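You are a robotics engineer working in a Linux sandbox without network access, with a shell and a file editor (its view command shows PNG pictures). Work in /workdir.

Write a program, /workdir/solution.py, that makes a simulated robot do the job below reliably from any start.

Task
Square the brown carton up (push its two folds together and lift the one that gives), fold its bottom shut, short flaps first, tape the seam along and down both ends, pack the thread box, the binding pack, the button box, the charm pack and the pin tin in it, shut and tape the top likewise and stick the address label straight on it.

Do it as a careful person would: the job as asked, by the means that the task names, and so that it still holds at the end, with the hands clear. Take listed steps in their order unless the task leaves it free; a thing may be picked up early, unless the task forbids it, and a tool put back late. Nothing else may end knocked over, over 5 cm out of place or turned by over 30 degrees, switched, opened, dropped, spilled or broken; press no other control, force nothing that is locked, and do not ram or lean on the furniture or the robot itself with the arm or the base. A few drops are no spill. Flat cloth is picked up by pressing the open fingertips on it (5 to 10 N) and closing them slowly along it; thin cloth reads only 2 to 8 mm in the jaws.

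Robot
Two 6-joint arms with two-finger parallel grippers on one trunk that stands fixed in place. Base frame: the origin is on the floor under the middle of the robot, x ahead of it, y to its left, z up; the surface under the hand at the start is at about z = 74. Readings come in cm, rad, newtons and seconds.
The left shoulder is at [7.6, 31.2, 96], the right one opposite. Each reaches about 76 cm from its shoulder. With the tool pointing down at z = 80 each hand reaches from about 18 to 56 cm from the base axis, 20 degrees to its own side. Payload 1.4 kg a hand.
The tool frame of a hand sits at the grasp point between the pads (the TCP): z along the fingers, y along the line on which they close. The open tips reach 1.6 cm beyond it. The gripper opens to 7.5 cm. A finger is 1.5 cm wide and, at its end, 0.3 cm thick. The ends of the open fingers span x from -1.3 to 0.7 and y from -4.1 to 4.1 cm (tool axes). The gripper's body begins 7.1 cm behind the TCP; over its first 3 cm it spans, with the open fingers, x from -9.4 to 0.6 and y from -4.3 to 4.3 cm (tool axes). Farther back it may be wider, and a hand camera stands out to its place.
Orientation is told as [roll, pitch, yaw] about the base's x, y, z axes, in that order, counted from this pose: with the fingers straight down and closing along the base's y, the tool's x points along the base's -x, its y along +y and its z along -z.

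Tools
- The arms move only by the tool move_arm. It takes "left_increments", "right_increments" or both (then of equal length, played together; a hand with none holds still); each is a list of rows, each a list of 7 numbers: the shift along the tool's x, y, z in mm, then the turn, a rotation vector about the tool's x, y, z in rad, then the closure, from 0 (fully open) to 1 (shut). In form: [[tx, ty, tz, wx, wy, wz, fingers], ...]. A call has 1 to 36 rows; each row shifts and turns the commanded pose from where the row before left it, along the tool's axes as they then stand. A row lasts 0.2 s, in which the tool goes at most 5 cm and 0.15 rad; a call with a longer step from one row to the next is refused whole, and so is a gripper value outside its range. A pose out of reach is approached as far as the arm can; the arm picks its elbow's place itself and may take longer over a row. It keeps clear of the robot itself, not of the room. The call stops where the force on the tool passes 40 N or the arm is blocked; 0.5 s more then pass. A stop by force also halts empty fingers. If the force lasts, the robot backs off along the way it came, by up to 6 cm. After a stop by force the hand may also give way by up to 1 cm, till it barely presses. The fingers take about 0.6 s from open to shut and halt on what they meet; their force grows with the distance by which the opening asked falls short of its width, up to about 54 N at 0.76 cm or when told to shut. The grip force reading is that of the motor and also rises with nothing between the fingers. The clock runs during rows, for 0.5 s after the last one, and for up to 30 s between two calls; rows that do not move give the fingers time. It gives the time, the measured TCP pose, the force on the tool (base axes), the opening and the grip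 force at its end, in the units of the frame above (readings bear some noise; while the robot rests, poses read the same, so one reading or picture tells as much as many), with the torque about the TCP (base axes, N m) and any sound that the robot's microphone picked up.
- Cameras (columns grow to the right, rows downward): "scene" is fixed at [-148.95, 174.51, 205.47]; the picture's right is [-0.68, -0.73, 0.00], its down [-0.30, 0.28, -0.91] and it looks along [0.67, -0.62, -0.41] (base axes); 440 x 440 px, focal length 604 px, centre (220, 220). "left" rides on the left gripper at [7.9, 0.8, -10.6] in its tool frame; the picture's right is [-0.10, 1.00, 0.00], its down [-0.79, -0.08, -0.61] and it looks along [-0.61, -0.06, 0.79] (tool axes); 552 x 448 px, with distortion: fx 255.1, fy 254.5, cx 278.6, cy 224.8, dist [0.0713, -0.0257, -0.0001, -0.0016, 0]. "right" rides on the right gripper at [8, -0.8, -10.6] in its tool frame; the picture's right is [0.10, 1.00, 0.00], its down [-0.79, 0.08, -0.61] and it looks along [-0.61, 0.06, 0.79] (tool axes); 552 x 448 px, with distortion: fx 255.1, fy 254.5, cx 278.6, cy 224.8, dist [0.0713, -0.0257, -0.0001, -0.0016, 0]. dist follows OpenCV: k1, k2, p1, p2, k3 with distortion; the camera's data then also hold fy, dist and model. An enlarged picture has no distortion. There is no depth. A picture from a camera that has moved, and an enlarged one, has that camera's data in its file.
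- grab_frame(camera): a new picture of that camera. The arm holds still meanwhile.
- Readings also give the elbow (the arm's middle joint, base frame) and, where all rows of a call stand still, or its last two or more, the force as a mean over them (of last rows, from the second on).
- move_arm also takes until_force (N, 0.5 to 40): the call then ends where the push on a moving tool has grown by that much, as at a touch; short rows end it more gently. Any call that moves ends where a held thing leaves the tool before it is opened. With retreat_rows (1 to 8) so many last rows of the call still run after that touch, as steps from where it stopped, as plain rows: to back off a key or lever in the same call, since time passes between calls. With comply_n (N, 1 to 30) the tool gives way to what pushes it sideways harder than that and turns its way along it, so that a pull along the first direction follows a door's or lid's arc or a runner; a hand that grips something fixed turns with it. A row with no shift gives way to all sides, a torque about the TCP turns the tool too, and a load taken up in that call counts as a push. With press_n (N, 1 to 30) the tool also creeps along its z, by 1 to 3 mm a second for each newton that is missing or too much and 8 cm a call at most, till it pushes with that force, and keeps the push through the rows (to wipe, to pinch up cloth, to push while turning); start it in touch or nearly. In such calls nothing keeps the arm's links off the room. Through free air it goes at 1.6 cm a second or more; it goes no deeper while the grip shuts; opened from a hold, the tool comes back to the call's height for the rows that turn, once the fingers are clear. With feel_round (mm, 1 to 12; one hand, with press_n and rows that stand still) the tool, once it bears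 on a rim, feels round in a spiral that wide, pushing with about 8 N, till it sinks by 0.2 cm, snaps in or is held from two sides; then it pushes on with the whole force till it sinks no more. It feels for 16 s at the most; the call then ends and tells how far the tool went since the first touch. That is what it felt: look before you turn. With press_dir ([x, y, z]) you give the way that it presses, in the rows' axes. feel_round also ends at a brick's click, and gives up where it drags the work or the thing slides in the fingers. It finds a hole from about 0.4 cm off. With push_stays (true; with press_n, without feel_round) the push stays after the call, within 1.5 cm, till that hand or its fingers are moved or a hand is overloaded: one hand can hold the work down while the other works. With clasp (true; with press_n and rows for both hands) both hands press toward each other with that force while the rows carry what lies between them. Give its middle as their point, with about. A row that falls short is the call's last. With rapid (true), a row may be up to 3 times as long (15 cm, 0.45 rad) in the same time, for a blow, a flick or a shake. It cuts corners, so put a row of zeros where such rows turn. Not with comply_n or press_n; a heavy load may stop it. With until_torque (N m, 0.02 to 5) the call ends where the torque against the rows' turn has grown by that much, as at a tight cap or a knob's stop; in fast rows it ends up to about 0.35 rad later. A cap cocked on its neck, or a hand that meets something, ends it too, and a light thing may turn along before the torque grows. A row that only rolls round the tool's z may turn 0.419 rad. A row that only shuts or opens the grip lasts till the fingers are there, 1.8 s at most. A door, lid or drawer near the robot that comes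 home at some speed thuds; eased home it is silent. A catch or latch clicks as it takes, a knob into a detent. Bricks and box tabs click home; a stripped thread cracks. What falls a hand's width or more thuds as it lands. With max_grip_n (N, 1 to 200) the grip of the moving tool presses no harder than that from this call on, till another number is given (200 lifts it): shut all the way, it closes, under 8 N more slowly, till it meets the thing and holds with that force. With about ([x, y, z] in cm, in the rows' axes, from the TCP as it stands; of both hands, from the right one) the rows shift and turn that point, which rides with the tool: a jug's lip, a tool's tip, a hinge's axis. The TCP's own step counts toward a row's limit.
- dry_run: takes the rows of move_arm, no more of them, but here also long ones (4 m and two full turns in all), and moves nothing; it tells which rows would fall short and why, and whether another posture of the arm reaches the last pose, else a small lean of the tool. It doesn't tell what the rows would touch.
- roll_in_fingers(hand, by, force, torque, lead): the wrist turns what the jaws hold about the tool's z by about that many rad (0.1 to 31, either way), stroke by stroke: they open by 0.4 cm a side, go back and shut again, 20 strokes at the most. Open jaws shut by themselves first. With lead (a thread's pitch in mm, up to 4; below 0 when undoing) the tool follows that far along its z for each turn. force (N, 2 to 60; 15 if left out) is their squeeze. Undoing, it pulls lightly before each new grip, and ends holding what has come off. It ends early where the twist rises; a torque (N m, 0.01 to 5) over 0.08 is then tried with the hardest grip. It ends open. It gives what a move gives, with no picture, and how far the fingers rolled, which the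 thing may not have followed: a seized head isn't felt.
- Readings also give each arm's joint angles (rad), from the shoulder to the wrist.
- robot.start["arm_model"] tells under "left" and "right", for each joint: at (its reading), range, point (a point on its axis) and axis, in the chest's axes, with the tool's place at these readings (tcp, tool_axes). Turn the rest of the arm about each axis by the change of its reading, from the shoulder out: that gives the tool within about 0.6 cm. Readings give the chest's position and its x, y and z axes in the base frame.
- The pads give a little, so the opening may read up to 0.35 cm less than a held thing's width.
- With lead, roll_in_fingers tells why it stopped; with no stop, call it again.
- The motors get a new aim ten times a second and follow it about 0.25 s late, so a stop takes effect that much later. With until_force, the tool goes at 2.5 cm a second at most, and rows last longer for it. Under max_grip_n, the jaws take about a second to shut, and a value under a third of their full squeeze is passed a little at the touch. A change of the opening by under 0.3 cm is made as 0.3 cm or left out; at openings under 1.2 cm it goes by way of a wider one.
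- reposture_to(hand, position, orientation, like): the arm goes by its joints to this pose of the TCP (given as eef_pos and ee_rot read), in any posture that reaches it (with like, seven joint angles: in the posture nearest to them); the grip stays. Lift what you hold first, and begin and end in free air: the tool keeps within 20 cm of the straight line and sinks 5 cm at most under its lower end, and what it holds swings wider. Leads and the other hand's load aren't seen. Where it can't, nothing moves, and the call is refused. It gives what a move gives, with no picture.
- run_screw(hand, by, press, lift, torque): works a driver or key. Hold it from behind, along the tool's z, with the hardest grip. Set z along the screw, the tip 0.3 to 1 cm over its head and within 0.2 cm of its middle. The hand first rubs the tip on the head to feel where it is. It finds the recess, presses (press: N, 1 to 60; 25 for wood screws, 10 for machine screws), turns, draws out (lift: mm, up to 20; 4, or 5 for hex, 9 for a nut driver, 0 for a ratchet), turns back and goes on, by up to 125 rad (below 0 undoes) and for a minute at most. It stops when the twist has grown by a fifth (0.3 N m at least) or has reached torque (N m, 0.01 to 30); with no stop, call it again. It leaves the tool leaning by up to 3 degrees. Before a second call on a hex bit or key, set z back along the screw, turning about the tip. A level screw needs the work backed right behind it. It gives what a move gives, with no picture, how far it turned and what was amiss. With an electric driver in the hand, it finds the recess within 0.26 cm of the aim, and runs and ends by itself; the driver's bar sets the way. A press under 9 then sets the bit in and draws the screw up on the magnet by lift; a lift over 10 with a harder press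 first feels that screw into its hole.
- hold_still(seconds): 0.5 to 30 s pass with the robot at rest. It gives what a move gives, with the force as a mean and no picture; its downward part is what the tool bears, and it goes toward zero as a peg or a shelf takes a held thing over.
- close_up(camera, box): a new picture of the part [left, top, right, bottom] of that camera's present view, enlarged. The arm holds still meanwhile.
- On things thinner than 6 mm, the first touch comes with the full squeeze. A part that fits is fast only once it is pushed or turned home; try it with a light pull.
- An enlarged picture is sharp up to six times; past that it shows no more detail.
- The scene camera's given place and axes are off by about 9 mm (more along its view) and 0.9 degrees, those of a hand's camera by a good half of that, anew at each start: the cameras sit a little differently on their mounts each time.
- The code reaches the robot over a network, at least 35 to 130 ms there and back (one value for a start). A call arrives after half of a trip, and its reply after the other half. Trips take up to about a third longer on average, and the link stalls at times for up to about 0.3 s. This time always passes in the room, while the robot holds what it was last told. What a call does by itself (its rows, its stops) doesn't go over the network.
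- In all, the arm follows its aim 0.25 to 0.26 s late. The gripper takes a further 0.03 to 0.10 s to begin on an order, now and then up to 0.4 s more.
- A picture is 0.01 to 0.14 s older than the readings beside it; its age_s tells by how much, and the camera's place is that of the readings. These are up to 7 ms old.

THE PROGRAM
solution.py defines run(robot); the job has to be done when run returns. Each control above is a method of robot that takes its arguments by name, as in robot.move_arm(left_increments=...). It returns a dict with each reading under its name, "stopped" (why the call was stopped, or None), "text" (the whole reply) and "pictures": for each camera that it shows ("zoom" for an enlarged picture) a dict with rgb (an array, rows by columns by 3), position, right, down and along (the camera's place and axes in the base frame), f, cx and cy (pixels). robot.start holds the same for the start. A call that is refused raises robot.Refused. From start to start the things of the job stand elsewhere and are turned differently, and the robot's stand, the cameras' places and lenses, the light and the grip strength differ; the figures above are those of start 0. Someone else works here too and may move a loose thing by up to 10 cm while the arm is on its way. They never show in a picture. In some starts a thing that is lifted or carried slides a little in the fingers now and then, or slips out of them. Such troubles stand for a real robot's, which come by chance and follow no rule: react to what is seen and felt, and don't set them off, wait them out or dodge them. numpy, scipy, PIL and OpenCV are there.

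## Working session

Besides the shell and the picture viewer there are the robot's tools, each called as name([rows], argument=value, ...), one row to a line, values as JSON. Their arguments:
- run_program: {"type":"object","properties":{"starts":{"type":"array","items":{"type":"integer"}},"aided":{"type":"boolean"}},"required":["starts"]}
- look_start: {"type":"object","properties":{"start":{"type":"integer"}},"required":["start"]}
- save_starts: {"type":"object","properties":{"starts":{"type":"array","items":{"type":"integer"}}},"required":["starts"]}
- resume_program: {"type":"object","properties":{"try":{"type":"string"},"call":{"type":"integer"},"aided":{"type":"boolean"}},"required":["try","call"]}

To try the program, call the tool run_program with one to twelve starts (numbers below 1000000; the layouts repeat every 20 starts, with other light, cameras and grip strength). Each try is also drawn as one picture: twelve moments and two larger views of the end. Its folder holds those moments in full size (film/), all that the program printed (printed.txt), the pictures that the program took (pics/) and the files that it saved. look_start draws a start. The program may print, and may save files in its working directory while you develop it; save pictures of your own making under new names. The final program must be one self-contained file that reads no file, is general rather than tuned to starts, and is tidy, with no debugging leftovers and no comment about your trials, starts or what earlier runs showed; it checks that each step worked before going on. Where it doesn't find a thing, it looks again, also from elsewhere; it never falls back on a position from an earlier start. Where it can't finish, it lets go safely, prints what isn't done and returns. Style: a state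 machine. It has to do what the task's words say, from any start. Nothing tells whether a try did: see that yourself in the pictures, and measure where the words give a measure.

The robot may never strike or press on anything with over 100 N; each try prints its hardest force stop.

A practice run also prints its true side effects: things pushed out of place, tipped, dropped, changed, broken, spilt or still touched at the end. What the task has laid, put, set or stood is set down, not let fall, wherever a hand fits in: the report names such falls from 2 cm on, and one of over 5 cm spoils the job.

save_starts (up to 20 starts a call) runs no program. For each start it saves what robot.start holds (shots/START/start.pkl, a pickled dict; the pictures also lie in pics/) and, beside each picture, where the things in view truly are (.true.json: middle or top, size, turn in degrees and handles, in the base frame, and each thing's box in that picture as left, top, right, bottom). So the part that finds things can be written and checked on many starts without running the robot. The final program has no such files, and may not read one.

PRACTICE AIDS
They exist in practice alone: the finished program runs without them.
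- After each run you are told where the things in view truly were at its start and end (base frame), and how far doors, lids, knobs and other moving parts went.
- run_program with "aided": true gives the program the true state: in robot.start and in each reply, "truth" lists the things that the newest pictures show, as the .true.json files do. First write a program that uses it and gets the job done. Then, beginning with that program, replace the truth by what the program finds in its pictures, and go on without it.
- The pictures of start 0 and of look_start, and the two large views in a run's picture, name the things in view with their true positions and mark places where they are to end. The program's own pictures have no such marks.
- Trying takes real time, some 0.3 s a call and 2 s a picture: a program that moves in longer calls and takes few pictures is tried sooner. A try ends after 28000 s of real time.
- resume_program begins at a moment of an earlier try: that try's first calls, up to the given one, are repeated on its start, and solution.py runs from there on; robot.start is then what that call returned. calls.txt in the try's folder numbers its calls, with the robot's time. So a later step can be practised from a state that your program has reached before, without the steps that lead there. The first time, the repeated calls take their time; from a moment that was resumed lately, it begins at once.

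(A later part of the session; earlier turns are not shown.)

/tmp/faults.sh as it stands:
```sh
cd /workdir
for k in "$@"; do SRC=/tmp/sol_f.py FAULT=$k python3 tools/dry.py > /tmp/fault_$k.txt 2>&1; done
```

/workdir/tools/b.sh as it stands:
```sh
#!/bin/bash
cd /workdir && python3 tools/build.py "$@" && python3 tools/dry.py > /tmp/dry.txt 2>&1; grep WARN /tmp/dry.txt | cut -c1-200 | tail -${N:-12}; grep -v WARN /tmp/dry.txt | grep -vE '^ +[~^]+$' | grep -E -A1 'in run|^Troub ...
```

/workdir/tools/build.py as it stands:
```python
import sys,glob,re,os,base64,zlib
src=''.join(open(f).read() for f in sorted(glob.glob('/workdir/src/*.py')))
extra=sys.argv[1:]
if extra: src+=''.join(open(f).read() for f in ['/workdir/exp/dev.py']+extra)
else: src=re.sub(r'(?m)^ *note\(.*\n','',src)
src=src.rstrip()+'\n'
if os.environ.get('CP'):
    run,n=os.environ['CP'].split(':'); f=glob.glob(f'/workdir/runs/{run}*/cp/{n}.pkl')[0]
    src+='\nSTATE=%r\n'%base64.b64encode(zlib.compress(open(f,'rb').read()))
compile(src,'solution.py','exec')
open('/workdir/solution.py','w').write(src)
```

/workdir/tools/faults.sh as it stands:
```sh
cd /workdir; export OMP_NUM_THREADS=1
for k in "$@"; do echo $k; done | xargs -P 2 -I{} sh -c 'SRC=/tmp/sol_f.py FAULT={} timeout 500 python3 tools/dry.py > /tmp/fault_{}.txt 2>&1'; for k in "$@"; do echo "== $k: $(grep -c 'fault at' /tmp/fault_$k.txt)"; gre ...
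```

resume_program(try="073_start32", call=151, aided=true)

```text
start 32: the program ran to its end; ended at 499 s after 120 calls; force stops 0; side effects: none; picture: runs/076_start32/film.png
truly, at the start (base frame, cm): thread box middle [56.0, 25.0, 76.1], turned -90.0 degrees; brown carton inside top [35.0, -8.5, 82.3], turned -90.0 degrees; binding pack middle [47.0, 25.0, 75.6], turned -90.0 degrees; button box middle [38.0, 26.0, 75.9], turned -90.0 degrees; charm pack middle [53.0, 14.3, 75.8], turned -90.0 degrees; pin tin middle [41.0, 14.5, 75.7], turned -90.0 degrees; address label middle [59.9, -31.0, 81.5], turned -90.0 degrees; brown carton front bottom flap middle [30.4, -8.5, 74.2], turned to 0.0 degrees (shut 90.0, open 0.0); brown carton left bottom flap middle [30.8, -5.0, 74.8], turned to 0.0 degrees (shut 90.0, open 0.0); brown carton back bottom flap middle [30.4, -24.5, 75.1], turned to 0.0 degrees (shut 90.0, open 0.0); brown carton left wall middle [39.5, -5.0, 74.8], turned to 2.0 degrees (shut 90.0, open 0.0); brown carton back wall middle [39.5, -24.5, 75.1], turned to 178.0 degrees (shut 90.0, open 0.0); brown carton right bottom flap middle [30.8, -28.0, 74.5], turned to -0.0 degrees (shut 90.0, open 0.0); brown carton right wall middle [39.5, -28.0, 74.5], turned to 2.0 degrees (shut 90.0, open 0.0); brown carton front top flap middle [48.6, -8.5, 74.2], turned to 0.0 degrees (shut 90.0, open 0.0); brown carton left top flap middle [48.2, -5.0, 74.8], turned to 0.0 degrees (shut 90.0, open 0.0)
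truly, at the end (base frame, cm): brown carton middle [39.8, -16.0, 87.1], turned -30.0 degrees; thread box middle [56.0, 25.0, 76.1], turned -90.0 degrees; brown carton inside top [43.9, -8.9, 91.6], turned -30.0 degrees; binding pack middle [47.0, 25.0, 75.6], turned -90.0 degrees; button box middle [38.0, 26.0, 75.9], turned -90.0 degrees; charm pack middle [53.0, 14.3, 75.8], turned -90.0 degrees; pin tin middle [41.0, 14.5, 75.7], turned -90.0 degrees; address label middle [59.9, -31.0, 81.5], turned -90.0 degrees; brown carton left bottom flap middle [37.5, -5.4, 91.8], turned to 90.9 degrees (shut 90.0, open 0.0); brown carton front bottom flap middle [41.8, -12.5, 92.2], turned to 90.3 degrees (shut 90.0, open 0.0); brown carton left wall middle [34.0, -3.3, 87.1], turned to 87.6 degrees (shut 90.0, open 0.0); brown carton back bottom flap middle [46.5, -5.6, 92.2], turned to 90.3 degrees (shut 90.0, open 0.0); brown carton right bottom flap middle [50.9, -12.7, 91.6], turned to 92.5 degrees (shut 90.0, open 0.0); brown carton back wall middle [48.5, -2.1, 87.1], turned to 92.4 degrees (shut 90.0, open 0.0); brown carton left top flap middle [34.0, -3.3, 78.4], turned to -0.0 degrees (shut 90.0, open 0.0); brown carton right wall middle [54.3, -14.8, 87.1], turned to 87.6 degrees (shut 90.0, open 0.0)
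truly, parts that move: brown carton front bottom flap turns from 90 (shut) to 0 (open) degrees: 0 at the start, -1.8 to 90.3 on the way, 90.3 at the end; brown carton left bottom flap turns from 90 (shut) to 0 (open) degrees: 0 at the start, 0 to 152.4 on the way, 90.9 at the end; brown carton back bottom flap turns from 90 (shut) to 0 (open) degrees: 0 at the start, -2.7 to 90.4 on the way, 90.3 at the end; brown carton left wall turns from 90 (shut) to 0 (open) degrees: 2 at the start, 2 to 96.5 on the way, 87.6 at the end; brown carton back wall turns from 90 (shut) to 0 (open) degrees: 178 at the start, 45 to 178 on the way, 92.4 at the end; brown carton right bottom flap turns from 90 (shut) to 0 (open) degrees: -0 at the start, -0 to 154.5 on the way, 92.5 at the end; brown carton right wall turns from 90 (shut) to 0 (open) degrees: 2 at the start, 2 to 135 on the way, 87.6 at the end; brown carton front top flap turns from 90 (shut) to 0 (open) degrees: 0 at the start, 0 to 6.7 on the way, 1.2 at the end
Trouble in tape: the gun has swung round in the fingers.
```

```bash
cd /workdir && grep -E "STATE|Trouble|whole|tape " runs/076_start32/log.txt | cut -c1-160 | head -30; tools/b.sh exp/truth.py 2>&1 | tail -3; cp solution.py /tmp/sol_f.py; time tools/faults.sh 60 150 230 300 380 420 500 560 2>&1 | tail -40
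```

```text
151 STATE 1 5 survey 1
151 STATE 1 5 tape 2
153    find tape gun (37.95 -55.03 40.37) 146 0.86 0.91 -0.18  err (0.09 0 0 0.37)
157 tape gun 2.18
164    in hand tape gun (0.05 -0.03 0.01 -0.86 -1.74) 0.28 (-0.02 -0.13 0.76 -32.36 0.04) 0.72
164 PRINT Trouble in tape: the gun has swung round in the fingers.
164 STATE 1 5 recover 1
179 STATE 1 5 inspect 5
183 STATE 1 5 tape 3
185    find tape gun (40.19 -55.01 36.36) 145 0.85 0.91 -0.17  err (0.13 0.03 0 0.36)
189 tape gun 2.18
254 whole True
261 STATE 1 5 check_tape 1
267    tape 59 60 60 59 59 59 59 59 60 59 60 58 58 58 58 59 55 54
267 STATE 2 5 inspect 1
WARN [('press_label', 2488), ('press_label', 1908)] {'left eased6': 0.6}
WARN [('press_label', 1910), ('lift_off', 1252)] {'left eased6': 0.6}
dry ok, t=1171
== 60: 0
      1 dry ok, t=1171
== 150: 0
      1 dry ok, t=1171
== 230: 0
      1 dry ok, t=1171
== 300: 0
      1 dry ok, t=1171
== 380: 0
      1 dry ok, t=1171
== 420: 0
      1 dry ok, t=1171
== 500: 0
      1 dry ok, t=1171
== 560: 0
      1 dry ok, t=1171
real	0m45.706s
user	1m28.776s
sys	0m0.813s
```

```bash
cd /workdir && grep -n -i "fault" tools/dry.py | head; 
```

```text
3:D='/tmp/dry'+os.environ.get('FAULT',''); os.makedirs(D,exist_ok=True); os.chdir(D)
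33:    if 'FAULT' in os.environ:
37:        if COUNT[key]==int(os.environ['FAULT']) and key[2] not in('recover','survey','inspect'): raise G['Trouble']('fault at %s:%d'%(sys._getframe(1).f_code.co_name,sys._getframe(1).f_lineno))
59:            if v<G.setdefault('WORST',{}).get(k,(9,))[0]: G['WORST'][k]=(round(float(v),1),next(f.function for f in __import__('inspect').stack()[1:] if f.function not in('insist','grip','roll','lay','lift','lift_off','seize')))
```

```bash
cd /workdir && time tools/faults.sh 2 3 4 5 6 7 8 9 10 12 16 24 2>&1 | tail -60
```

```text
== 2: 30
      1 dry ok, t=1981
== 3: 27
      1 dry ok, t=2045
== 4: 27
      1 dry ok, t=2146
== 5: 24
      1 dry ok, t=1775
== 6: 24
      1 dry ok, t=1832
== 7: 22
      1 dry ok, t=1903
== 8: 22
      1 dry ok, t=1897
== 9: 20
      1 dry ok, t=1898
== 10: 19
      1 dry ok, t=1929
== 12: 13
      1 dry ok, t=1765
== 16: 5
      1 dry ok, t=1428
== 24: 5
      1 dry ok, t=1578
real	1m54.535s
user	3m39.021s
sys	0m1.879s
```

```bash
cd /workdir && ls runs | tail -3 && tools/b.sh exp/truth.py 2>&1 | tail -1 && rm -rf /tmp/src_076 && cp -r src /tmp/src_076 && grep -c "" solution.py && grep -n "^STATE *=" solution.py | cut -c1-40
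```

```text
074_start32
075_start32
076_start32
dry ok, t=1171
2490
```

run_program(starts=[42,43,44,45,46,47,48,49,50,51,52,53], aided=true)

```text
start 42: the program ran to its end; ended at 1523 s after 765 calls; force stops 0; side effects: none; picture: runs/077_start42/film.png
truly, at the start (base frame, cm): brown carton middle [41.9, -9.5, 74.2], turned -107.0 degrees; thread box middle [56.3, 24.6, 76.1], turned -89.0 degrees; brown carton inside top [37.6, -8.2, 82.3], turned -107.0 degrees; binding pack middle [47.3, 24.5, 75.6], turned -89.0 degrees; button box middle [38.3, 25.4, 75.9], turned -89.0 degrees; charm pack middle [53.4, 13.9, 75.8], turned -89.0 degrees; pin tin middle [41.4, 14.0, 75.7], turned -89.0 degrees; address label middle [62.1, -31.2, 81.5], turned -104.0 degrees; brown carton back bottom flap middle [28.5, -22.1, 75.1], turned to 0.0 degrees (shut 90.0, open 0.0); brown carton front bottom flap middle [33.2, -6.8, 74.2], turned to 0.0 degrees (shut 90.0, open 0.0); brown carton left bottom flap middle [34.6, -3.6, 74.8], turned to 0.0 degrees (shut 90.0, open 0.0); brown carton back wall middle [37.2, -24.8, 75.1], turned to 178.0 degrees (shut 90.0, open 0.0); brown carton right bottom flap middle [27.8, -25.6, 74.5], turned to -0.0 degrees (shut 90.0, open 0.0); brown carton left wall middle [42.9, -6.2, 74.8], turned to 2.0 degrees (shut 90.0, open 0.0); brown carton back top flap middle [45.9, -27.5, 75.1], turned to 0.0 degrees (shut 90.0, open 0.0); brown carton front top flap middle [50.6, -12.2, 74.2], turned to 0.0 degrees (shut 90.0, open 0.0)
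truly, at the end (base frame, cm): brown carton middle [43.1, 4.4, 79.2], turned -11.0 degrees; address label middle [40.6, -7.7, 84.5], turned -102.0 degrees; red tape gun middle [45.5, -47.4, 76.9], turned -1.0 degrees; order board middle [47.4, 20.0, 74.3], turned -89.0 degrees; brown carton back wall middle [39.9, -11.7, 79.2], turned to 90.4 degrees (shut 90.0, open 0.0); label feeder middle [64.6, -31.8, 77.7], turned -104.0 degrees; brown carton back top flap middle [40.7, -7.7, 84.3], turned to 90.2 degrees (shut 90.0, open 0.0)
truly, parts that move: brown carton back bottom flap turns from 90 (shut) to 0 (open) degrees: 0 at the start, -2.2 to 90.3 on the way, 90 at the end; brown carton front bottom flap turns from 90 (shut) to 0 (open) degrees: 0 at the start, -2.2 to 90.3 on the way, 90 at the end; brown carton left bottom flap turns from 90 (shut) to 0 (open) degrees: 0 at the start, 0 to 152.5 on the way, 89.7 at the end; brown carton back wall turns from 90 (shut) to 0 (open) degrees: 178 at the start, 45 to 178 on the way, 90.4 at the end; brown carton right bottom flap turns from 90 (shut) to 0 (open) degrees: -0 at the start, -0 to 151.3 on the way, 89.7 at the end; brown carton left wall turns from 90 (shut) to 0 (open) degrees: 2 at the start, 2 to 95.1 on the way, 89.6 at the end; brown carton back top flap turns from 90 (shut) to 0 (open) degrees: 0 at the start, 0 to 90.3 on the way, 90.2 at the end; brown carton front top flap turns from 90 (shut) to 0 (open) degrees: 0 at the start, -2.1 to 90.3 on the way, 90.1 at the end
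Trouble in tape: an arm was stopped: stopped in row 19 (right hand): the held thing left the tool; the commanded pose is now the measured one.

start 43: the program ran to its end; ended at 1386 s after 688 calls; force stops 0; side effects: none; picture: runs/077_start43/film.png
truly, at the start (base frame, cm): brown carton middle [36.3, -10.1, 74.2], turned -96.0 degrees; thread box middle [57.3, 25.7, 76.1], turned -94.0 degrees; brown carton inside top [31.9, -9.6, 82.3], turned -96.0 degrees; binding pack middle [48.3, 26.4, 75.6], turned -94.0 degrees; button box middle [39.4, 28.1, 75.9], turned -94.0 degrees; charm pack middle [53.5, 15.3, 75.8], turned -94.0 degrees; pin tin middle [41.6, 16.4, 75.7], turned -94.0 degrees; address label middle [59.4, -30.1, 81.5], turned -114.0 degrees; brown carton front bottom flap middle [27.2, -9.1, 74.2], turned to 0.0 degrees (shut 90.0, open 0.0); brown carton left bottom flap middle [28.0, -5.7, 74.8], turned to 0.0 degrees (shut 90.0, open 0.0); brown carton back bottom flap middle [25.5, -25.0, 75.1], turned to 0.0 degrees (shut 90.0, open 0.0); brown carton left wall middle [36.7, -6.6, 74.8], turned to 2.0 degrees (shut 90.0, open 0.0); brown carton back wall middle [34.5, -26.0, 75.1], turned to 178.0 degrees (shut 90.0, open 0.0); brown carton front top flap middle [45.4, -11.1, 74.2], turned to 0.0 degrees (shut 90.0, open 0.0); brown carton left top flap middle [45.4, -7.6, 74.8], turned to 0.0 degrees (shut 90.0, open 0.0); brown carton back top flap middle [43.6, -27.0, 75.1], turned to 0.0 degrees (shut 90.0, open 0.0)
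truly, at the end (base frame, cm): brown carton middle [43.4, 3.8, 79.2], turned -12.0 degrees; address label middle [41.1, -7.7, 84.5], turned -99.0 degrees; red tape gun middle [45.0, -47.0, 76.9], turned 1.0 degrees; order board middle [48.0, 21.9, 74.3], turned -94.0 degrees; brown carton back wall middle [40.3, -12.3, 79.2], turned to 90.4 degrees (shut 90.0, open 0.0); label feeder middle [61.8, -31.2, 77.7], turned -114.0 degrees; brown carton back top flap middle [41.1, -8.3, 84.3], turned to 90.2 degrees (shut 90.0, open 0.0)
truly, parts that move: brown carton front bottom flap turns from 90 (shut) to 0 (open) degrees: 0 at the start, -2.4 to 90.3 on the way, 90 at the end; brown carton left bottom flap turns from 90 (shut) to 0 (open) degrees: 0 at the start, 0 to 151.7 on the way, 89.7 at the end; brown carton back bottom flap turns from 90 (shut) to 0 (open) degrees: 0 at the start, -3.3 to 90.3 on the way, 90 at the end; brown carton left wall turns from 90 (shut) to 0 (open) degrees: 2 at the start, 2 to 135 on the way, 89.6 at the end; brown carton back wall turns from 90 (shut) to 0 (open) degrees: 178 at the start, 45 to 178 on the way, 90.4 at the end; brown carton front top flap turns from 90 (shut) to 0 (open) degrees: 0 at the start, -2.1 to 90.3 on the way, 90.1 at the end; brown carton left top flap turns from 90 (shut) to 0 (open) degrees: 0 at the start, 0 to 137.9 on the way, 89.9 at the end; brown carton back top flap turns from 90 (shut) to 0 (open) degrees: 0 at the start, 0 to 90.3 on the way, 90.2 at the end

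start 44: the program ran to its end; ended at 1193 s after 637 calls; force stops 0; side effects: none; picture: runs/077_start44/film.png
truly, at the start (base frame, cm): brown carton middle [37.5, -6.2, 74.2], turned -102.0 degrees; thread box middle [56.0, 25.0, 76.1], turned -90.0 degrees; brown carton inside top [33.2, -5.2, 82.3], turned -102.0 degrees; binding pack middle [47.0, 25.0, 75.6], turned -90.0 degrees; button box middle [38.0, 26.0, 75.9], turned -90.0 degrees; charm pack middle [53.0, 14.3, 75.8], turned -90.0 degrees; pin tin middle [41.0, 14.5, 75.7], turned -90.0 degrees; address label middle [58.2, -29.9, 81.5], turned -87.0 degrees; brown carton front bottom flap middle [28.6, -4.3, 74.2], turned to 0.0 degrees (shut 90.0, open 0.0); brown carton left bottom flap middle [29.7, -0.9, 74.8], turned to 0.0 degrees (shut 90.0, open 0.0); brown carton left wall middle [38.2, -2.7, 74.8], turned to 2.0 degrees (shut 90.0, open 0.0); brown carton back bottom flap middle [25.3, -19.9, 75.1], turned to 0.0 degrees (shut 90.0, open 0.0); brown carton back wall middle [34.2, -21.8, 75.1], turned to 178.0 degrees (shut 90.0, open 0.0); brown carton right bottom flap middle [25.0, -23.4, 74.5], turned to -0.0 degrees (shut 90.0, open 0.0); brown carton left top flap middle [46.8, -4.5, 74.8], turned to 0.0 degrees (shut 90.0, open 0.0); brown carton front top flap middle [46.5, -8.0, 74.2], turned to 0.0 degrees (shut 90.0, open 0.0)
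truly, at the end (base frame, cm): brown carton middle [46.7, -0.2, 79.2], turned -30.0 degrees; thread box middle [39.7, -10.0, 76.2], turned -25.0 degrees; binding pack middle [43.1, -3.6, 75.6], turned -35.0 degrees; button box middle [51.1, -8.0, 76.0], turned -30.0 degrees; charm pack middle [45.4, -5.2, 77.7], turned -30.0 degrees; pin tin middle [41.0, 14.5, 75.7], turned -90.0 degrees; address label middle [58.2, -29.9, 81.5], turned -87.0 degrees; red tape gun middle [44.1, -46.9, 76.9], turned 7.0 degrees; brown carton back top flap middle [39.2, -14.7, 88.4], turned to 0.9 degrees (shut 90.0, open 0.0); brown carton back wall middle [39.2, -14.8, 79.2], turned to 92.4 degrees (shut 90.0, open 0.0); order board middle [47.0, 20.5, 74.3], turned -90.0 degrees; label feeder middle [60.8, -29.7, 77.7], turned -87.0 degrees; brown carton right top flap middle [53.1, -13.3, 88.0], turned to 0.0 degrees (shut 90.0, open 0.0)
truly, parts that move: brown carton front bottom flap turns from 90 (shut) to 0 (open) degrees: 0 at the start, -2.3 to 90.3 on the way, 90.2 at the end; brown carton left bottom flap turns from 90 (shut) to 0 (open) degrees: 0 at the start, 0 to 152.5 on the way, 89.9 at the end; brown carton left wall turns from 90 (shut) to 0 (open) degrees: 2 at the start, 2 to 96.7 on the way, 87.6 at the end; brown carton back bottom flap turns from 90 (shut) to 0 (open) degrees: 0 at the start, -2.1 to 90.3 on the way, 90.1 at the end; brown carton back wall turns from 90 (shut) to 0 (open) degrees: 178 at the start, 45 to 178 on the way, 92.4 at the end; brown carton right bottom flap turns from 90 (shut) to 0 (open) degrees: -0 at the start, -0 to 152.8 on the way, 89.9 at the end; brown carton left top flap turns from 90 (shut) to 0 (open) degrees: 0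 at the start, 0 to 0 on the way, -0 at the end; brown carton front top flap turns from 90 (shut) to 0 (open) degrees: 0 at the start, -2.1 to 2.6 on the way, -0.8 at the end
Trouble in pack: a finger landed on the charm pack.
Trouble in pack: a finger landed on the pin tin.
Trouble in pack: a finger landed on the pin tin.
Trouble in pack: a finger landed on the pin tin.
Trouble in pack: a finger landed on the pin tin.
Trouble in pack: a finger landed on the pin tin.
Trouble in pack: a finger landed on the pin tin.
Trouble in pack: a finger landed on the pin tin.
Trouble in pack: a finger landed on the pin tin.
Trouble in pack: a finger landed on the pin tin.
Trouble in pack: a finger landed on the pin tin.
Not done: pack it; shut and tape its top; stick the label on.

start 45: the program ran to its end; ended at 1419 s after 695 calls; force stops 0; side effects: none; picture: runs/077_start45/film.png
truly, at the start (base frame, cm): brown carton middle [43.6, -6.7, 74.2], turned -124.0 degrees; thread box middle [56.0, 25.0, 76.1], turned -90.0 degrees; brown carton inside top [39.9, -4.2, 82.3], turned -124.0 degrees; binding pack middle [47.0, 25.0, 75.6], turned -90.0 degrees; button box middle [38.0, 26.0, 75.9], turned -90.0 degrees; charm pack middle [53.0, 14.3, 75.8], turned -90.0 degrees; pin tin middle [41.0, 14.5, 75.7], turned -90.0 degrees; address label middle [57.5, -28.7, 81.5], turned -94.0 degrees; red tape gun middle [44.2, -48.9, 76.9], turned 0.0 degrees; brown carton right top flap middle [39.8, -27.8, 74.5], turned to -0.0 degrees (shut 90.0, open 0.0); brown carton right wall middle [32.6, -22.8, 74.5], turned to 2.0 degrees (shut 90.0, open 0.0); brown carton back top flap middle [42.1, -25.1, 75.1], turned to 0.0 degrees (shut 90.0,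 open 0.0); brown carton back wall middle [34.6, -19.9, 75.1], turned to 178.0 degrees (shut 90.0, open 0.0); brown carton right bottom flap middle [25.4, -17.9, 74.5], turned to -0.0 degrees (shut 90.0, open 0.0); brown carton back bottom flap middle [27.0, -14.7, 75.1], turned to 0.0 degrees (shut 90.0, open 0.0); label feeder middle [60.1, -28.8, 77.7], turned -94.0 degrees
truly, at the end (base frame, cm): brown carton middle [44.3, 3.3, 79.2], turned -16.0 degrees; address label middle [40.8, -8.4, 84.5], turned -106.0 degrees; red tape gun middle [44.7, -49.3, 76.9], turned 1.0 degrees; order board middle [47.0, 20.5, 74.3], turned -90.0 degrees; label feeder middle [60.1, -28.8, 77.7], turned -94.0 degrees; brown carton back wall middle [39.8, -12.4, 79.2], turned to 90.4 degrees (shut 90.0, open 0.0); brown carton back top flap middle [40.9, -8.5, 84.3], turned to 90.2 degrees (shut 90.0, open 0.0)
truly, parts that move: brown carton right top flap turns from 90 (shut) to 0 (open) degrees: -0 at the start, -0 to 143.5 on the way, 90 at the end; brown carton right wall turns from 90 (shut) to 0 (open) degrees: 2 at the start, 2 to 135 on the way, 89.6 at the end; brown carton back top flap turns from 90 (shut) to 0 (open) degrees: 0 at the start, 0 to 90.3 on the way, 90.2 at the end; brown carton back wall turns from 90 (shut) to 0 (open) degrees: 178 at the start, 45 to 178 on the way, 90.4 at the end; brown carton right bottom flap turns from 90 (shut) to 0 (open) degrees: -0 at the start, -0 to 151.6 on the way, 89.7 at the end; brown carton back bottom flap turns from 90 (shut) to 0 (open) degrees: 0 at the start, -2.3 to 90.3 on the way, 90 at the end; brown carton left bottom flap turns from 90 (shut) to 0 (open) degrees: 0 at the start, 0 to 152.7 on the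 way, 89.7 at the end; brown carton front top flap turns from 90 (shut) to 0 (open) degrees: 0 at the start, -2.1 to 90.3 on the way, 90.1 at the end

start 46: the program ran to its end; ended at 1375 s after 678 calls; force stops 0; side effects: none; picture: runs/077_start46/film.png
truly, at the start (base frame, cm): brown carton middle [40.9, -4.7, 74.2], turned -93.0 degrees; thread box middle [56.0, 25.0, 76.1], turned -90.0 degrees; brown carton inside top [36.4, -4.5, 82.3], turned -93.0 degrees; binding pack middle [47.0, 25.0, 75.6], turned -90.0 degrees; button box middle [38.0, 26.0, 75.9], turned -90.0 degrees; charm pack middle [53.0, 14.3, 75.8], turned -90.0 degrees; pin tin middle [41.0, 14.5, 75.7], turned -90.0 degrees; address label middle [59.5, -32.8, 81.5], turned -83.0 degrees; brown carton front bottom flap middle [31.8, -4.2, 74.2], turned to 0.0 degrees (shut 90.0, open 0.0); brown carton left bottom flap middle [32.4, -0.7, 74.8], turned to 0.0 degrees (shut 90.0, open 0.0); brown carton back bottom flap middle [30.9, -20.2, 75.1], turned to 0.0 degrees (shut 90.0, open 0.0); brown carton right bottom flap middle [31.1, -23.7, 74.5], turned to -0.0 degrees (shut 90.0, open 0.0); brown carton left wall middle [41.1, -1.2, 74.8], turned to 2.0 degrees (shut 90.0, open 0.0); brown carton back wall middle [40.0, -20.7, 75.1], turned to 178.0 degrees (shut 90.0, open 0.0); brown carton right wall middle [39.9, -24.2, 74.5], turned to 2.0 degrees (shut 90.0, open 0.0); brown carton left top flap middle [49.8, -1.6, 74.8], turned to 0.0 degrees (shut 90.0, open 0.0)
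truly, at the end (base frame, cm): brown carton middle [44.5, 3.9, 79.2], turned -12.0 degrees; address label middle [42.0, -7.8, 84.5], turned -102.0 degrees; red tape gun middle [45.1, -47.0, 76.9], turned 0.0 degrees; order board middle [47.0, 20.5, 74.3], turned -90.0 degrees; label feeder middle [62.0, -32.5, 77.7], turned -83.0 degrees; brown carton back wall middle [41.1, -12.1, 79.2], turned to 90.4 degrees (shut 90.0, open 0.0); brown carton back top flap middle [42.0, -8.2, 84.3], turned to 90.3 degrees (shut 90.0, open 0.0)
truly, parts that move: brown carton front bottom flap turns from 90 (shut) to 0 (open) degrees: 0 at the start, -1.7 to 90.3 on the way, 90 at the end; brown carton left bottom flap turns from 90 (shut) to 0 (open) degrees: 0 at the start, 0 to 153.4 on the way, 89.7 at the end; brown carton back bottom flap turns from 90 (shut) to 0 (open) degrees: 0 at the start, -4.4 to 90.3 on the way, 90 at the end; brown carton right bottom flap turns from 90 (shut) to 0 (open) degrees: -0 at the start, -0 to 152.1 on the way, 89.7 at the end; brown carton left wall turns from 90 (shut) to 0 (open) degrees: 2 at the start, 2 to 96.1 on the way, 89.6 at the end; brown carton back wall turns from 90 (shut) to 0 (open) degrees: 178 at the start, 45 to 178 on the way, 90.4 at the end; brown carton right wall turns from 90 (shut) to 0 (open) degrees: 2 at the start, 2 to 135 on the way, 89.6 at the end; brown carton left top flap turns from 90 (shut) to 0 (open) degrees: 0 at the start, 0 to 137.9 on the way, 90 at the end

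start 47: the program ran to its end; ended at 1417 s after 705 calls; force stops 0; side effects: none; picture: runs/077_start47/film.png
truly, at the start (base frame, cm): brown carton middle [37.8, -8.9, 74.2], turned -95.0 degrees; thread box middle [54.3, 25.2, 76.1], turned -80.0 degrees; brown carton inside top [33.4, -8.6, 82.3], turned -95.0 degrees; binding pack middle [45.4, 23.7, 75.6], turned -80.0 degrees; button box middle [36.4, 23.2, 75.9], turned -80.0 degrees; charm pack middle [53.1, 14.2, 75.8], turned -80.0 degrees; pin tin middle [41.3, 12.4, 75.7], turned -80.0 degrees; address label middle [59.5, -30.1, 81.5], turned -82.0 degrees; brown carton front bottom flap middle [28.7, -8.2, 74.2], turned to 0.0 degrees (shut 90.0, open 0.0); brown carton left bottom flap middle [29.4, -4.7, 74.8], turned to 0.0 degrees (shut 90.0, open 0.0); brown carton left wall middle [38.1, -5.4, 74.8], turned to 2.0 degrees (shut 90.0, open 0.0); brown carton back bottom flap middle [27.4, -24.1, 75.1], turned to 0.0 degrees (shut 90.0, open 0.0); brown carton back wall middle [36.5, -24.8, 75.1], turned to 178.0 degrees (shut 90.0, open 0.0); brown carton front top flap middle [46.9, -9.7, 74.2], turned to 0.0 degrees (shut 90.0, open 0.0); brown carton left top flap middle [46.8, -6.1, 74.8], turned to 0.0 degrees (shut 90.0, open 0.0); brown carton back top flap middle [45.6, -25.6, 75.1], turned to 0.0 degrees (shut 90.0, open 0.0)
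truly, at the end (base frame, cm): brown carton middle [44.5, 3.6, 79.2], turned -13.0 degrees; address label middle [41.8, -7.9, 84.5], turned -102.0 degrees; red tape gun middle [45.0, -47.5, 76.9], turned -4.0 degrees; order board middle [46.2, 19.3, 74.3], turned -80.0 degrees; brown carton back wall middle [41.4, -12.4, 79.2], turned to 91.8 degrees (shut 90.0, open 0.0); label feeder middle [62.0, -29.8, 77.7], turned -82.0 degrees; brown carton back top flap middle [42.2, -8.5, 84.3], turned to 90.2 degrees (shut 90.0, open 0.0)
truly, parts that move: brown carton front bottom flap turns from 90 (shut) to 0 (open) degrees: 0 at the start, -1.9 to 90.3 on the way, 90 at the end; brown carton left bottom flap turns from 90 (shut) to 0 (open) degrees: 0 at the start, 0 to 152.7 on the way, 89.7 at the end; brown carton left wall turns from 90 (shut) to 0 (open) degrees: 2 at the start, 2 to 95.4 on the way, 88.2 at the end; brown carton back bottom flap turns from 90 (shut) to 0 (open) degrees: 0 at the start, -2.1 to 90.3 on the way, 90 at the end; brown carton back wall turns from 90 (shut) to 0 (open) degrees: 178 at the start, 45 to 178 on the way, 91.8 at the end; brown carton front top flap turns from 90 (shut) to 0 (open) degrees: 0 at the start, -2.2 to 90.4 on the way, 90.2 at the end; brown carton left top flap turns from 90 (shut) to 0 (open) degrees: 0 at the start, 0 to 152.1 on the way, 91.2 at the end; brown carton back top flap turns from 90 (shut) to 0 (open) degrees: 0 at the start, 0 to 90.4 on the way, 90.2 at the end
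Trouble in pack: the charm pack has swung down in the fingers.

start 48: the program ran to its end; ended at 1398 s after 698 calls; force stops 0; side effects: none; picture: runs/077_start48/film.png
truly, at the start (base frame, cm): brown carton middle [40.3, -9.4, 74.2], turned -90.0 degrees; thread box middle [55.1, 28.6, 76.1], turned -83.0 degrees; brown carton inside top [35.8, -9.5, 82.3], turned -90.0 degrees; binding pack middle [46.1, 27.6, 75.6], turned -83.0 degrees; button box middle [37.1, 27.5, 75.9], turned -83.0 degrees; charm pack middle [53.3, 17.6, 75.8], turned -83.0 degrees; pin tin middle [41.4, 16.4, 75.7], turned -83.0 degrees; address label middle [59.7, -29.4, 81.5], turned -99.0 degrees; brown carton left bottom flap middle [31.5, -5.9, 74.8], turned to 0.0 degrees (shut 90.0, open 0.0); brown carton front bottom flap middle [31.1, -9.5, 74.2], turned to 0.0 degrees (shut 90.0, open 0.0); brown carton left wall middle [40.3, -5.9, 74.8], turned to 2.0 degrees (shut 90.0, open 0.0); brown carton back bottom flap middle [31.2, -25.5, 75.1], turned to 0.0 degrees (shut 90.0, open 0.0); brown carton back wall middle [40.3, -25.4, 75.1], turned to 178.0 degrees (shut 90.0, open 0.0); brown carton left top flap middle [49.0, -5.9, 74.8], turned to 0.0 degrees (shut 90.0, open 0.0); brown carton right bottom flap middle [31.6, -29.0, 74.5], turned to -0.0 degrees (shut 90.0, open 0.0); brown carton front top flap middle [49.4, -9.4, 74.2], turned to 0.0 degrees (shut 90.0, open 0.0)
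truly, at the end (base frame, cm): brown carton middle [43.2, 3.5, 79.2], turned -16.0 degrees; address label middle [40.1, -8.5, 84.5], turned -106.0 degrees; red tape gun middle [43.3, -47.0, 76.9], turned -2.0 degrees; order board middle [46.7, 23.1, 74.3], turned -83.0 degrees; brown carton back wall middle [38.8, -12.2, 79.2], turned to 90.4 degrees (shut 90.0, open 0.0); label feeder middle [62.3, -29.8, 77.7], turned -100.0 degrees; brown carton back top flap middle [39.9, -8.3, 84.3], turned to 90.3 degrees (shut 90.0, open 0.0)
truly, parts that move: brown carton left bottom flap turns from 90 (shut) to 0 (open) degrees: 0 at the start, 0 to 152.3 on the way, 89.7 at the end; brown carton front bottom flap turns from 90 (shut) to 0 (open) degrees: 0 at the start, -1.9 to 90.3 on the way, 90 at the end; brown carton left wall turns from 90 (shut) to 0 (open) degrees: 2 at the start, 2 to 95.8 on the way, 89.6 at the end; brown carton back bottom flap turns from 90 (shut) to 0 (open) degrees: 0 at the start, -2.7 to 90.4 on the way, 90 at the end; brown carton back wall turns from 90 (shut) to 0 (open) degrees: 178 at the start, 45 to 178 on the way, 90.4 at the end; brown carton left top flap turns from 90 (shut) to 0 (open) degrees: 0 at the start, 0 to 137.9 on the way, 90 at the end; brown carton right bottom flap turns from 90 (shut) to 0 (open) degrees: -0 at the start, -0 to 153.6 on the way, 89.7 at the end; brown carton front top flap turns from 90 (shut) to 0 (open) degrees: 0 at the start, -2.1 to 90.3 on the way, 90.1 at the end

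start 49: the program ran to its end; ended at 1424 s after 683 calls; force stops 0; side effects: none; picture: runs/077_start49/film.png
truly, at the start (base frame, cm): brown carton middle [36.2, -6.3, 74.2], turned -60.0 degrees; thread box middle [56.9, 27.2, 76.1], turned -90.0 degrees; brown carton inside top [32.4, -8.6, 82.3], turned -60.0 degrees; binding pack middle [47.9, 27.3, 75.6], turned -90.0 degrees; button box middle [38.9, 28.3, 75.9], turned -90.0 degrees; charm pack middle [53.9, 16.5, 75.8], turned -90.0 degrees; pin tin middle [41.9, 16.8, 75.7], turned -90.0 degrees; address label middle [61.9, -31.2, 81.5], turned -86.0 degrees; brown carton front bottom flap middle [28.3, -10.9, 74.2], turned to 0.0 degrees (shut 90.0, open 0.0); brown carton left bottom flap middle [26.9, -7.7, 74.8], turned to 0.0 degrees (shut 90.0, open 0.0); brown carton left wall middle [34.4, -3.3, 74.8], turned to 2.0 degrees (shut 90.0, open 0.0); brown carton back bottom flap middle [36.4, -24.7, 75.1], turned to 0.0 degrees (shut 90.0, open 0.0); brown carton back wall middle [44.3, -20.1, 75.1], turned to 178.0 degrees (shut 90.0, open 0.0); brown carton left top flap middle [42.0, 1.2, 74.8], turned to 0.0 degrees (shut 90.0, open 0.0); brown carton front top flap middle [44.1, -1.7, 74.2], turned to 0.0 degrees (shut 90.0, open 0.0); brown carton back top flap middle [52.2, -15.5, 75.1], turned to 0.0 degrees (shut 90.0, open 0.0)
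truly, at the end (base frame, cm): brown carton middle [44.9, 3.9, 79.2], turned -13.0 degrees; address label middle [42.1, -7.7, 84.5], turned -103.0 degrees; red tape gun middle [42.5, -48.1, 76.9], turned 0.0 degrees; order board middle [47.9, 22.8, 74.3], turned -90.0 degrees; brown carton back wall middle [41.3, -12.1, 79.2], turned to 90.5 degrees (shut 90.0, open 0.0); label feeder middle [64.5, -31.1, 77.7], turned -86.0 degrees; brown carton back top flap middle [42.2, -8.2, 84.3], turned to 90.1 degrees (shut 90.0, open 0.0)
truly, parts that move: brown carton front bottom flap turns from 90 (shut) to 0 (open) degrees: 0 at the start, -1.7 to 90.3 on the way, 90 at the end; brown carton left bottom flap turns from 90 (shut) to 0 (open) degrees: 0 at the start, 0 to 152.6 on the way, 89.7 at the end; brown carton left wall turns from 90 (shut) to 0 (open) degrees: 2 at the start, 2 to 135 on the way, 89.5 at the end; brown carton back bottom flap turns from 90 (shut) to 0 (open) degrees: 0 at the start, -3.3 to 90.3 on the way, 90 at the end; brown carton back wall turns from 90 (shut) to 0 (open) degrees: 178 at the start, 45 to 178 on the way, 90.5 at the end; brown carton left top flap turns from 90 (shut) to 0 (open) degrees: 0 at the start, 0 to 137.9 on the way, 89.9 at the end; brown carton front top flap turns from 90 (shut) to 0 (open) degrees: 0 at the start, -2.1 to 90.3 on the way, 90.1 at the end; brown carton back top flap turns from 90 (shut) to 0 (open) degrees: 0 at the start, 0 to 90.3 on the way, 90.1 at the end

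start 50: the program ran to its end; ended at 1431 s after 678 calls; force stops 0; side effects: none; picture: runs/077_start50/film.png
truly, at the start (base frame, cm): brown carton middle [39.5, -8.5, 74.2], turned -90.0 degrees; thread box middle [56.0, 25.0, 76.1], turned -90.0 degrees; brown carton inside top [35.0, -8.5, 82.3], turned -90.0 degrees; binding pack middle [47.0, 25.0, 75.6], turned -90.0 degrees; button box middle [38.0, 26.0, 75.9], turned -90.0 degrees; charm pack middle [53.0, 14.3, 75.8], turned -90.0 degrees; pin tin middle [41.0, 14.5, 75.7], turned -90.0 degrees; address label middle [59.9, -31.0, 81.5], turned -90.0 degrees; brown carton back wall middle [39.5, -24.5, 75.1], turned to 178.0 degrees (shut 90.0, open 0.0); brown carton back bottom flap middle [30.4, -24.5, 75.1], turned to 0.0 degrees (shut 90.0, open 0.0); brown carton front bottom flap middle [30.4, -8.5, 74.2], turned to 0.0 degrees (shut 90.0, open 0.0); brown carton left wall middle [39.5, -5.0, 74.8], turned to 2.0 degrees (shut 90.0, open 0.0); brown carton left bottom flap middle [30.8, -5.0, 74.8], turned to 0.0 degrees (shut 90.0, open 0.0); brown carton back top flap middle [48.6, -24.5, 75.1], turned to 0.0 degrees (shut 90.0, open 0.0); brown carton front top flap middle [48.6, -8.5, 74.2], turned to 0.0 degrees (shut 90.0, open 0.0); brown carton left top flap middle [48.2, -5.0, 74.8], turned to 0.0 degrees (shut 90.0, open 0.0)
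truly, at the end (base frame, cm): brown carton middle [45.0, 4.2, 79.2], turned -12.0 degrees; address label middle [42.3, -7.5, 84.5], turned -102.0 degrees; red tape gun middle [45.1, -47.3, 76.9], turned 0.0 degrees; order board middle [47.0, 20.5, 74.3], turned -90.0 degrees; label feeder middle [62.5, -31.0, 77.7], turned -90.0 degrees; brown carton back wall middle [41.6, -11.8, 79.2], turned to 90.5 degrees (shut 90.0, open 0.0); brown carton back top flap middle [42.5, -7.8, 84.3], turned to 90.3 degrees (shut 90.0, open 0.0)
truly, parts that move: brown carton back wall turns from 90 (shut) to 0 (open) degrees: 178 at the start, 45 to 178 on the way, 90.5 at the end; brown carton back bottom flap turns from 90 (shut) to 0 (open) degrees: 0 at the start, -3.2 to 90.3 on the way, 90 at the end; brown carton front bottom flap turns from 90 (shut) to 0 (open) degrees: 0 at the start, -1.5 to 90.3 on the way, 90 at the end; brown carton left wall turns from 90 (shut) to 0 (open) degrees: 2 at the start, 2 to 135 on the way, 89.5 at the end; brown carton left bottom flap turns from 90 (shut) to 0 (open) degrees: 0 at the start, 0 to 152.1 on the way, 89.7 at the end; brown carton back top flap turns from 90 (shut) to 0 (open) degrees: 0 at the start, 0 to 90.3 on the way, 90.3 at the end; brown carton front top flap turns from 90 (shut) to 0 (open) degrees: 0 at the start, -2.1 to 90.3 on the way, 90.1 at the end; brown carton left top flap turns from 90 (shut) to 0 (open) degrees: 0 at the start, 0 to 137.9 on the way, 90 at the end
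Trouble in pack: a finger landed on the binding pack.

start 51: the program ran to its end; ended at 1414 s after 672 calls; force stops 0; side effects: none; picture: runs/077_start51/film.png
truly, at the start (base frame, cm): brown carton middle [39.5, -8.5, 74.2], turned -90.0 degrees; thread box middle [56.0, 25.0, 76.1], turned -90.0 degrees; brown carton inside top [35.0, -8.5, 82.3], turned -90.0 degrees; binding pack middle [47.0, 25.0, 75.6], turned -90.0 degrees; button box middle [38.0, 26.0, 75.9], turned -90.0 degrees; charm pack middle [53.0, 14.3, 75.8], turned -90.0 degrees; pin tin middle [41.0, 14.5, 75.7], turned -90.0 degrees; address label middle [59.9, -31.0, 81.5], turned -90.0 degrees; brown carton left bottom flap middle [30.8, -5.0, 74.8], turned to 0.0 degrees (shut 90.0, open 0.0); brown carton front bottom flap middle [30.4, -8.5, 74.2], turned to 0.0 degrees (shut 90.0, open 0.0); brown carton left wall middle [39.5, -5.0, 74.8], turned to 2.0 degrees (shut 90.0, open 0.0); brown carton back bottom flap middle [30.4, -24.5, 75.1], turned to 0.0 degrees (shut 90.0, open 0.0); brown carton back wall middle [39.5, -24.5, 75.1], turned to 178.0 degrees (shut 90.0, open 0.0); brown carton left top flap middle [48.2, -5.0, 74.8], turned to 0.0 degrees (shut 90.0, open 0.0); brown carton front top flap middle [48.6, -8.5, 74.2], turned to 0.0 degrees (shut 90.0, open 0.0); brown carton right bottom flap middle [30.8, -28.0, 74.5], turned to -0.0 degrees (shut 90.0, open 0.0)
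truly, at the end (base frame, cm): brown carton middle [43.3, 3.1, 79.2], turned -13.0 degrees; address label middle [40.3, -8.7, 84.5], turned -103.0 degrees; red tape gun middle [45.0, -46.9, 76.9], turned -1.0 degrees; order board middle [47.0, 20.5, 74.3], turned -90.0 degrees; brown carton back wall middle [39.7, -12.9, 79.2], turned to 90.5 degrees (shut 90.0, open 0.0); label feeder middle [62.5, -31.0, 77.7], turned -90.0 degrees; brown carton back top flap middle [40.6, -8.9, 84.3], turned to 90.2 degrees (shut 90.0, open 0.0)
truly, parts that move: brown carton left bottom flap turns from 90 (shut) to 0 (open) degrees: 0 at the start, 0 to 151.8 on the way, 89.7 at the end; brown carton front bottom flap turns from 90 (shut) to 0 (open) degrees: 0 at the start, -1.8 to 90.3 on the way, 90 at the end; brown carton left wall turns from 90 (shut) to 0 (open) degrees: 2 at the start, 2 to 96.1 on the way, 89.5 at the end; brown carton back bottom flap turns from 90 (shut) to 0 (open) degrees: 0 at the start, -2.6 to 90.4 on the way, 90 at the end; brown carton back wall turns from 90 (shut) to 0 (open) degrees: 178 at the start, 45 to 178 on the way, 90.5 at the end; brown carton left top flap turns from 90 (shut) to 0 (open) degrees: 0 at the start, 0 to 137.9 on the way, 89.9 at the end; brown carton front top flap turns from 90 (shut) to 0 (open) degrees: 0 at the start, -2.2 to 90.3 on the way, 90.1 at the end; brown carton right bottom flap turns from 90 (shut) to 0 (open) degrees: -0 at the start, -0 to 152.8 on the way, 89.7 at the end
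Trouble in pack: the hand missed the pin tin.

start 52: the program ran to its end; ended at 1389 s after 660 calls; force stops 0; side effects: none; picture: runs/077_start52/film.png
truly, at the start (base frame, cm): brown carton middle [39.5, -8.5, 74.2], turned -90.0 degrees; thread box middle [56.0, 25.0, 76.1], turned -90.0 degrees; brown carton inside top [35.0, -8.5, 82.3], turned -90.0 degrees; binding pack middle [47.0, 25.0, 75.6], turned -90.0 degrees; button box middle [38.0, 26.0, 75.9], turned -90.0 degrees; charm pack middle [53.0, 14.3, 75.8], turned -90.0 degrees; pin tin middle [41.0, 14.5, 75.7], turned -90.0 degrees; address label middle [59.9, -31.0, 81.5], turned -90.0 degrees; brown carton back bottom flap middle [30.4, -24.5, 75.1], turned to 0.0 degrees (shut 90.0, open 0.0); brown carton front bottom flap middle [30.4, -8.5, 74.2], turned to 0.0 degrees (shut 90.0, open 0.0); brown carton left bottom flap middle [30.8, -5.0, 74.8], turned to 0.0 degrees (shut 90.0, open 0.0); brown carton back wall middle [39.5, -24.5, 75.1], turned to 178.0 degrees (shut 90.0, open 0.0); brown carton right bottom flap middle [30.8, -28.0, 74.5], turned to -0.0 degrees (shut 90.0, open 0.0); brown carton left wall middle [39.5, -5.0, 74.8], turned to 2.0 degrees (shut 90.0, open 0.0); brown carton right wall middle [39.5, -28.0, 74.5], turned to 2.0 degrees (shut 90.0, open 0.0); brown carton back top flap middle [48.6, -24.5, 75.1], turned to 0.0 degrees (shut 90.0, open 0.0)
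truly, at the end (base frame, cm): brown carton middle [44.8, 3.4, 79.2], turned -15.0 degrees; address label middle [41.6, -8.3, 84.5], turned -105.0 degrees; red tape gun middle [45.0, -47.0, 76.9], turned 0.0 degrees; order board middle [47.0, 20.5, 74.3], turned -90.0 degrees; brown carton back wall middle [40.7, -12.5, 79.2], turned to 90.5 degrees (shut 90.0, open 0.0); label feeder middle [62.5, -31.0, 77.7], turned -90.0 degrees; brown carton back top flap middle [41.8, -8.6, 84.3], turned to 90.2 degrees (shut 90.0, open 0.0)
truly, parts that move: brown carton back bottom flap turns from 90 (shut) to 0 (open) degrees: 0 at the start, -2.1 to 90.3 on the way, 90 at the end; brown carton front bottom flap turns from 90 (shut) to 0 (open) degrees: 0 at the start, -2.2 to 90.3 on the way, 90 at the end; brown carton left bottom flap turns from 90 (shut) to 0 (open) degrees: 0 at the start, 0 to 152.7 on the way, 89.7 at the end; brown carton back wall turns from 90 (shut) to 0 (open) degrees: 178 at the start, 45 to 178 on the way, 90.5 at the end; brown carton right bottom flap turns from 90 (shut) to 0 (open) degrees: -0 at the start, -0 to 148.3 on the way, 89.7 at the end; brown carton left wall turns from 90 (shut) to 0 (open) degrees: 2 at the start, 2 to 96.1 on the way, 89.5 at the end; brown carton right wall turns from 90 (shut) to 0 (open) degrees: 2 at the start, 2 to 135 on the way, 89.5 at the end; brown carton back top flap turns from 90 (shut) to 0 (open) degrees: 0 at the start, 0 to 90.3 on the way, 90.2 at the end

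start 53: the program ran to its end; ended at 1391 s after 672 calls; force stops 0; side effects: none; picture: runs/077_start53/film.png
truly, at the start (base frame, cm): brown carton middle [39.5, -8.5, 74.2], turned -90.0 degrees; thread box middle [56.0, 25.0, 76.1], turned -90.0 degrees; brown carton inside top [35.0, -8.5, 82.3], turned -90.0 degrees; binding pack middle [47.0, 25.0, 75.6], turned -90.0 degrees; button box middle [38.0, 26.0, 75.9], turned -90.0 degrees; charm pack middle [53.0, 14.3, 75.8], turned -90.0 degrees; pin tin middle [41.0, 14.5, 75.7], turned -90.0 degrees; address label middle [59.9, -31.0, 81.5], turned -90.0 degrees; brown carton front bottom flap middle [30.4, -8.5, 74.2], turned to 0.0 degrees (shut 90.0, open 0.0); brown carton left bottom flap middle [30.8, -5.0, 74.8], turned to 0.0 degrees (shut 90.0, open 0.0); brown carton back bottom flap middle [30.4, -24.5, 75.1], turned to 0.0 degrees (shut 90.0, open 0.0); brown carton left wall middle [39.5, -5.0, 74.8], turned to 2.0 degrees (shut 90.0, open 0.0); brown carton back wall middle [39.5, -24.5, 75.1], turned to 178.0 degrees (shut 90.0, open 0.0); brown carton right bottom flap middle [30.8, -28.0, 74.5], turned to -0.0 degrees (shut 90.0, open 0.0); brown carton right wall middle [39.5, -28.0, 74.5], turned to 2.0 degrees (shut 90.0, open 0.0); brown carton left top flap middle [48.2, -5.0, 74.8], turned to 0.0 degrees (shut 90.0, open 0.0)
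truly, at the end (base frame, cm): brown carton middle [43.9, 4.2, 79.2], turned -11.0 degrees; address label middle [41.2, -8.0, 84.5], turned -101.0 degrees; red tape gun middle [44.8, -47.0, 76.9], turned 0.0 degrees; order board middle [47.0, 20.5, 74.3], turned -90.0 degrees; label feeder middle [62.5, -31.0, 77.7], turned -90.0 degrees; brown carton back wall middle [40.9, -11.9, 79.2], turned to 90.4 degrees (shut 90.0, open 0.0); brown carton back top flap middle [41.6, -7.9, 84.3], turned to 90.2 degrees (shut 90.0, open 0.0)
truly, parts that move: brown carton front bottom flap turns from 90 (shut) to 0 (open) degrees: 0 at the start, -1.4 to 90.3 on the way, 90 at the end; brown carton left bottom flap turns from 90 (shut) to 0 (open) degrees: 0 at the start, 0 to 152.4 on the way, 89.7 at the end; brown carton back bottom flap turns from 90 (shut) to 0 (open) degrees: 0 at the start, -2.3 to 90.3 on the way, 90 at the end; brown carton left wall turns from 90 (shut) to 0 (open) degrees: 2 at the start, 2 to 98 on the way, 89.6 at the end; brown carton back wall turns from 90 (shut) to 0 (open) degrees: 178 at the start, 45 to 178 on the way, 90.4 at the end; brown carton right bottom flap turns from 90 (shut) to 0 (open) degrees: -0 at the start, -0 to 151.2 on the way, 89.7 at the end; brown carton right wall turns from 90 (shut) to 0 (open) degrees: 2 at the start, 2 to 135 on the way, 89.6 at the end; brown carton left top flap turns from 90 (shut) to 0 (open) degrees: 0 at the start, 0 to 137.9 on the way, 89.9 at the end
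Trouble in pack: a finger landed on the thread box.
```

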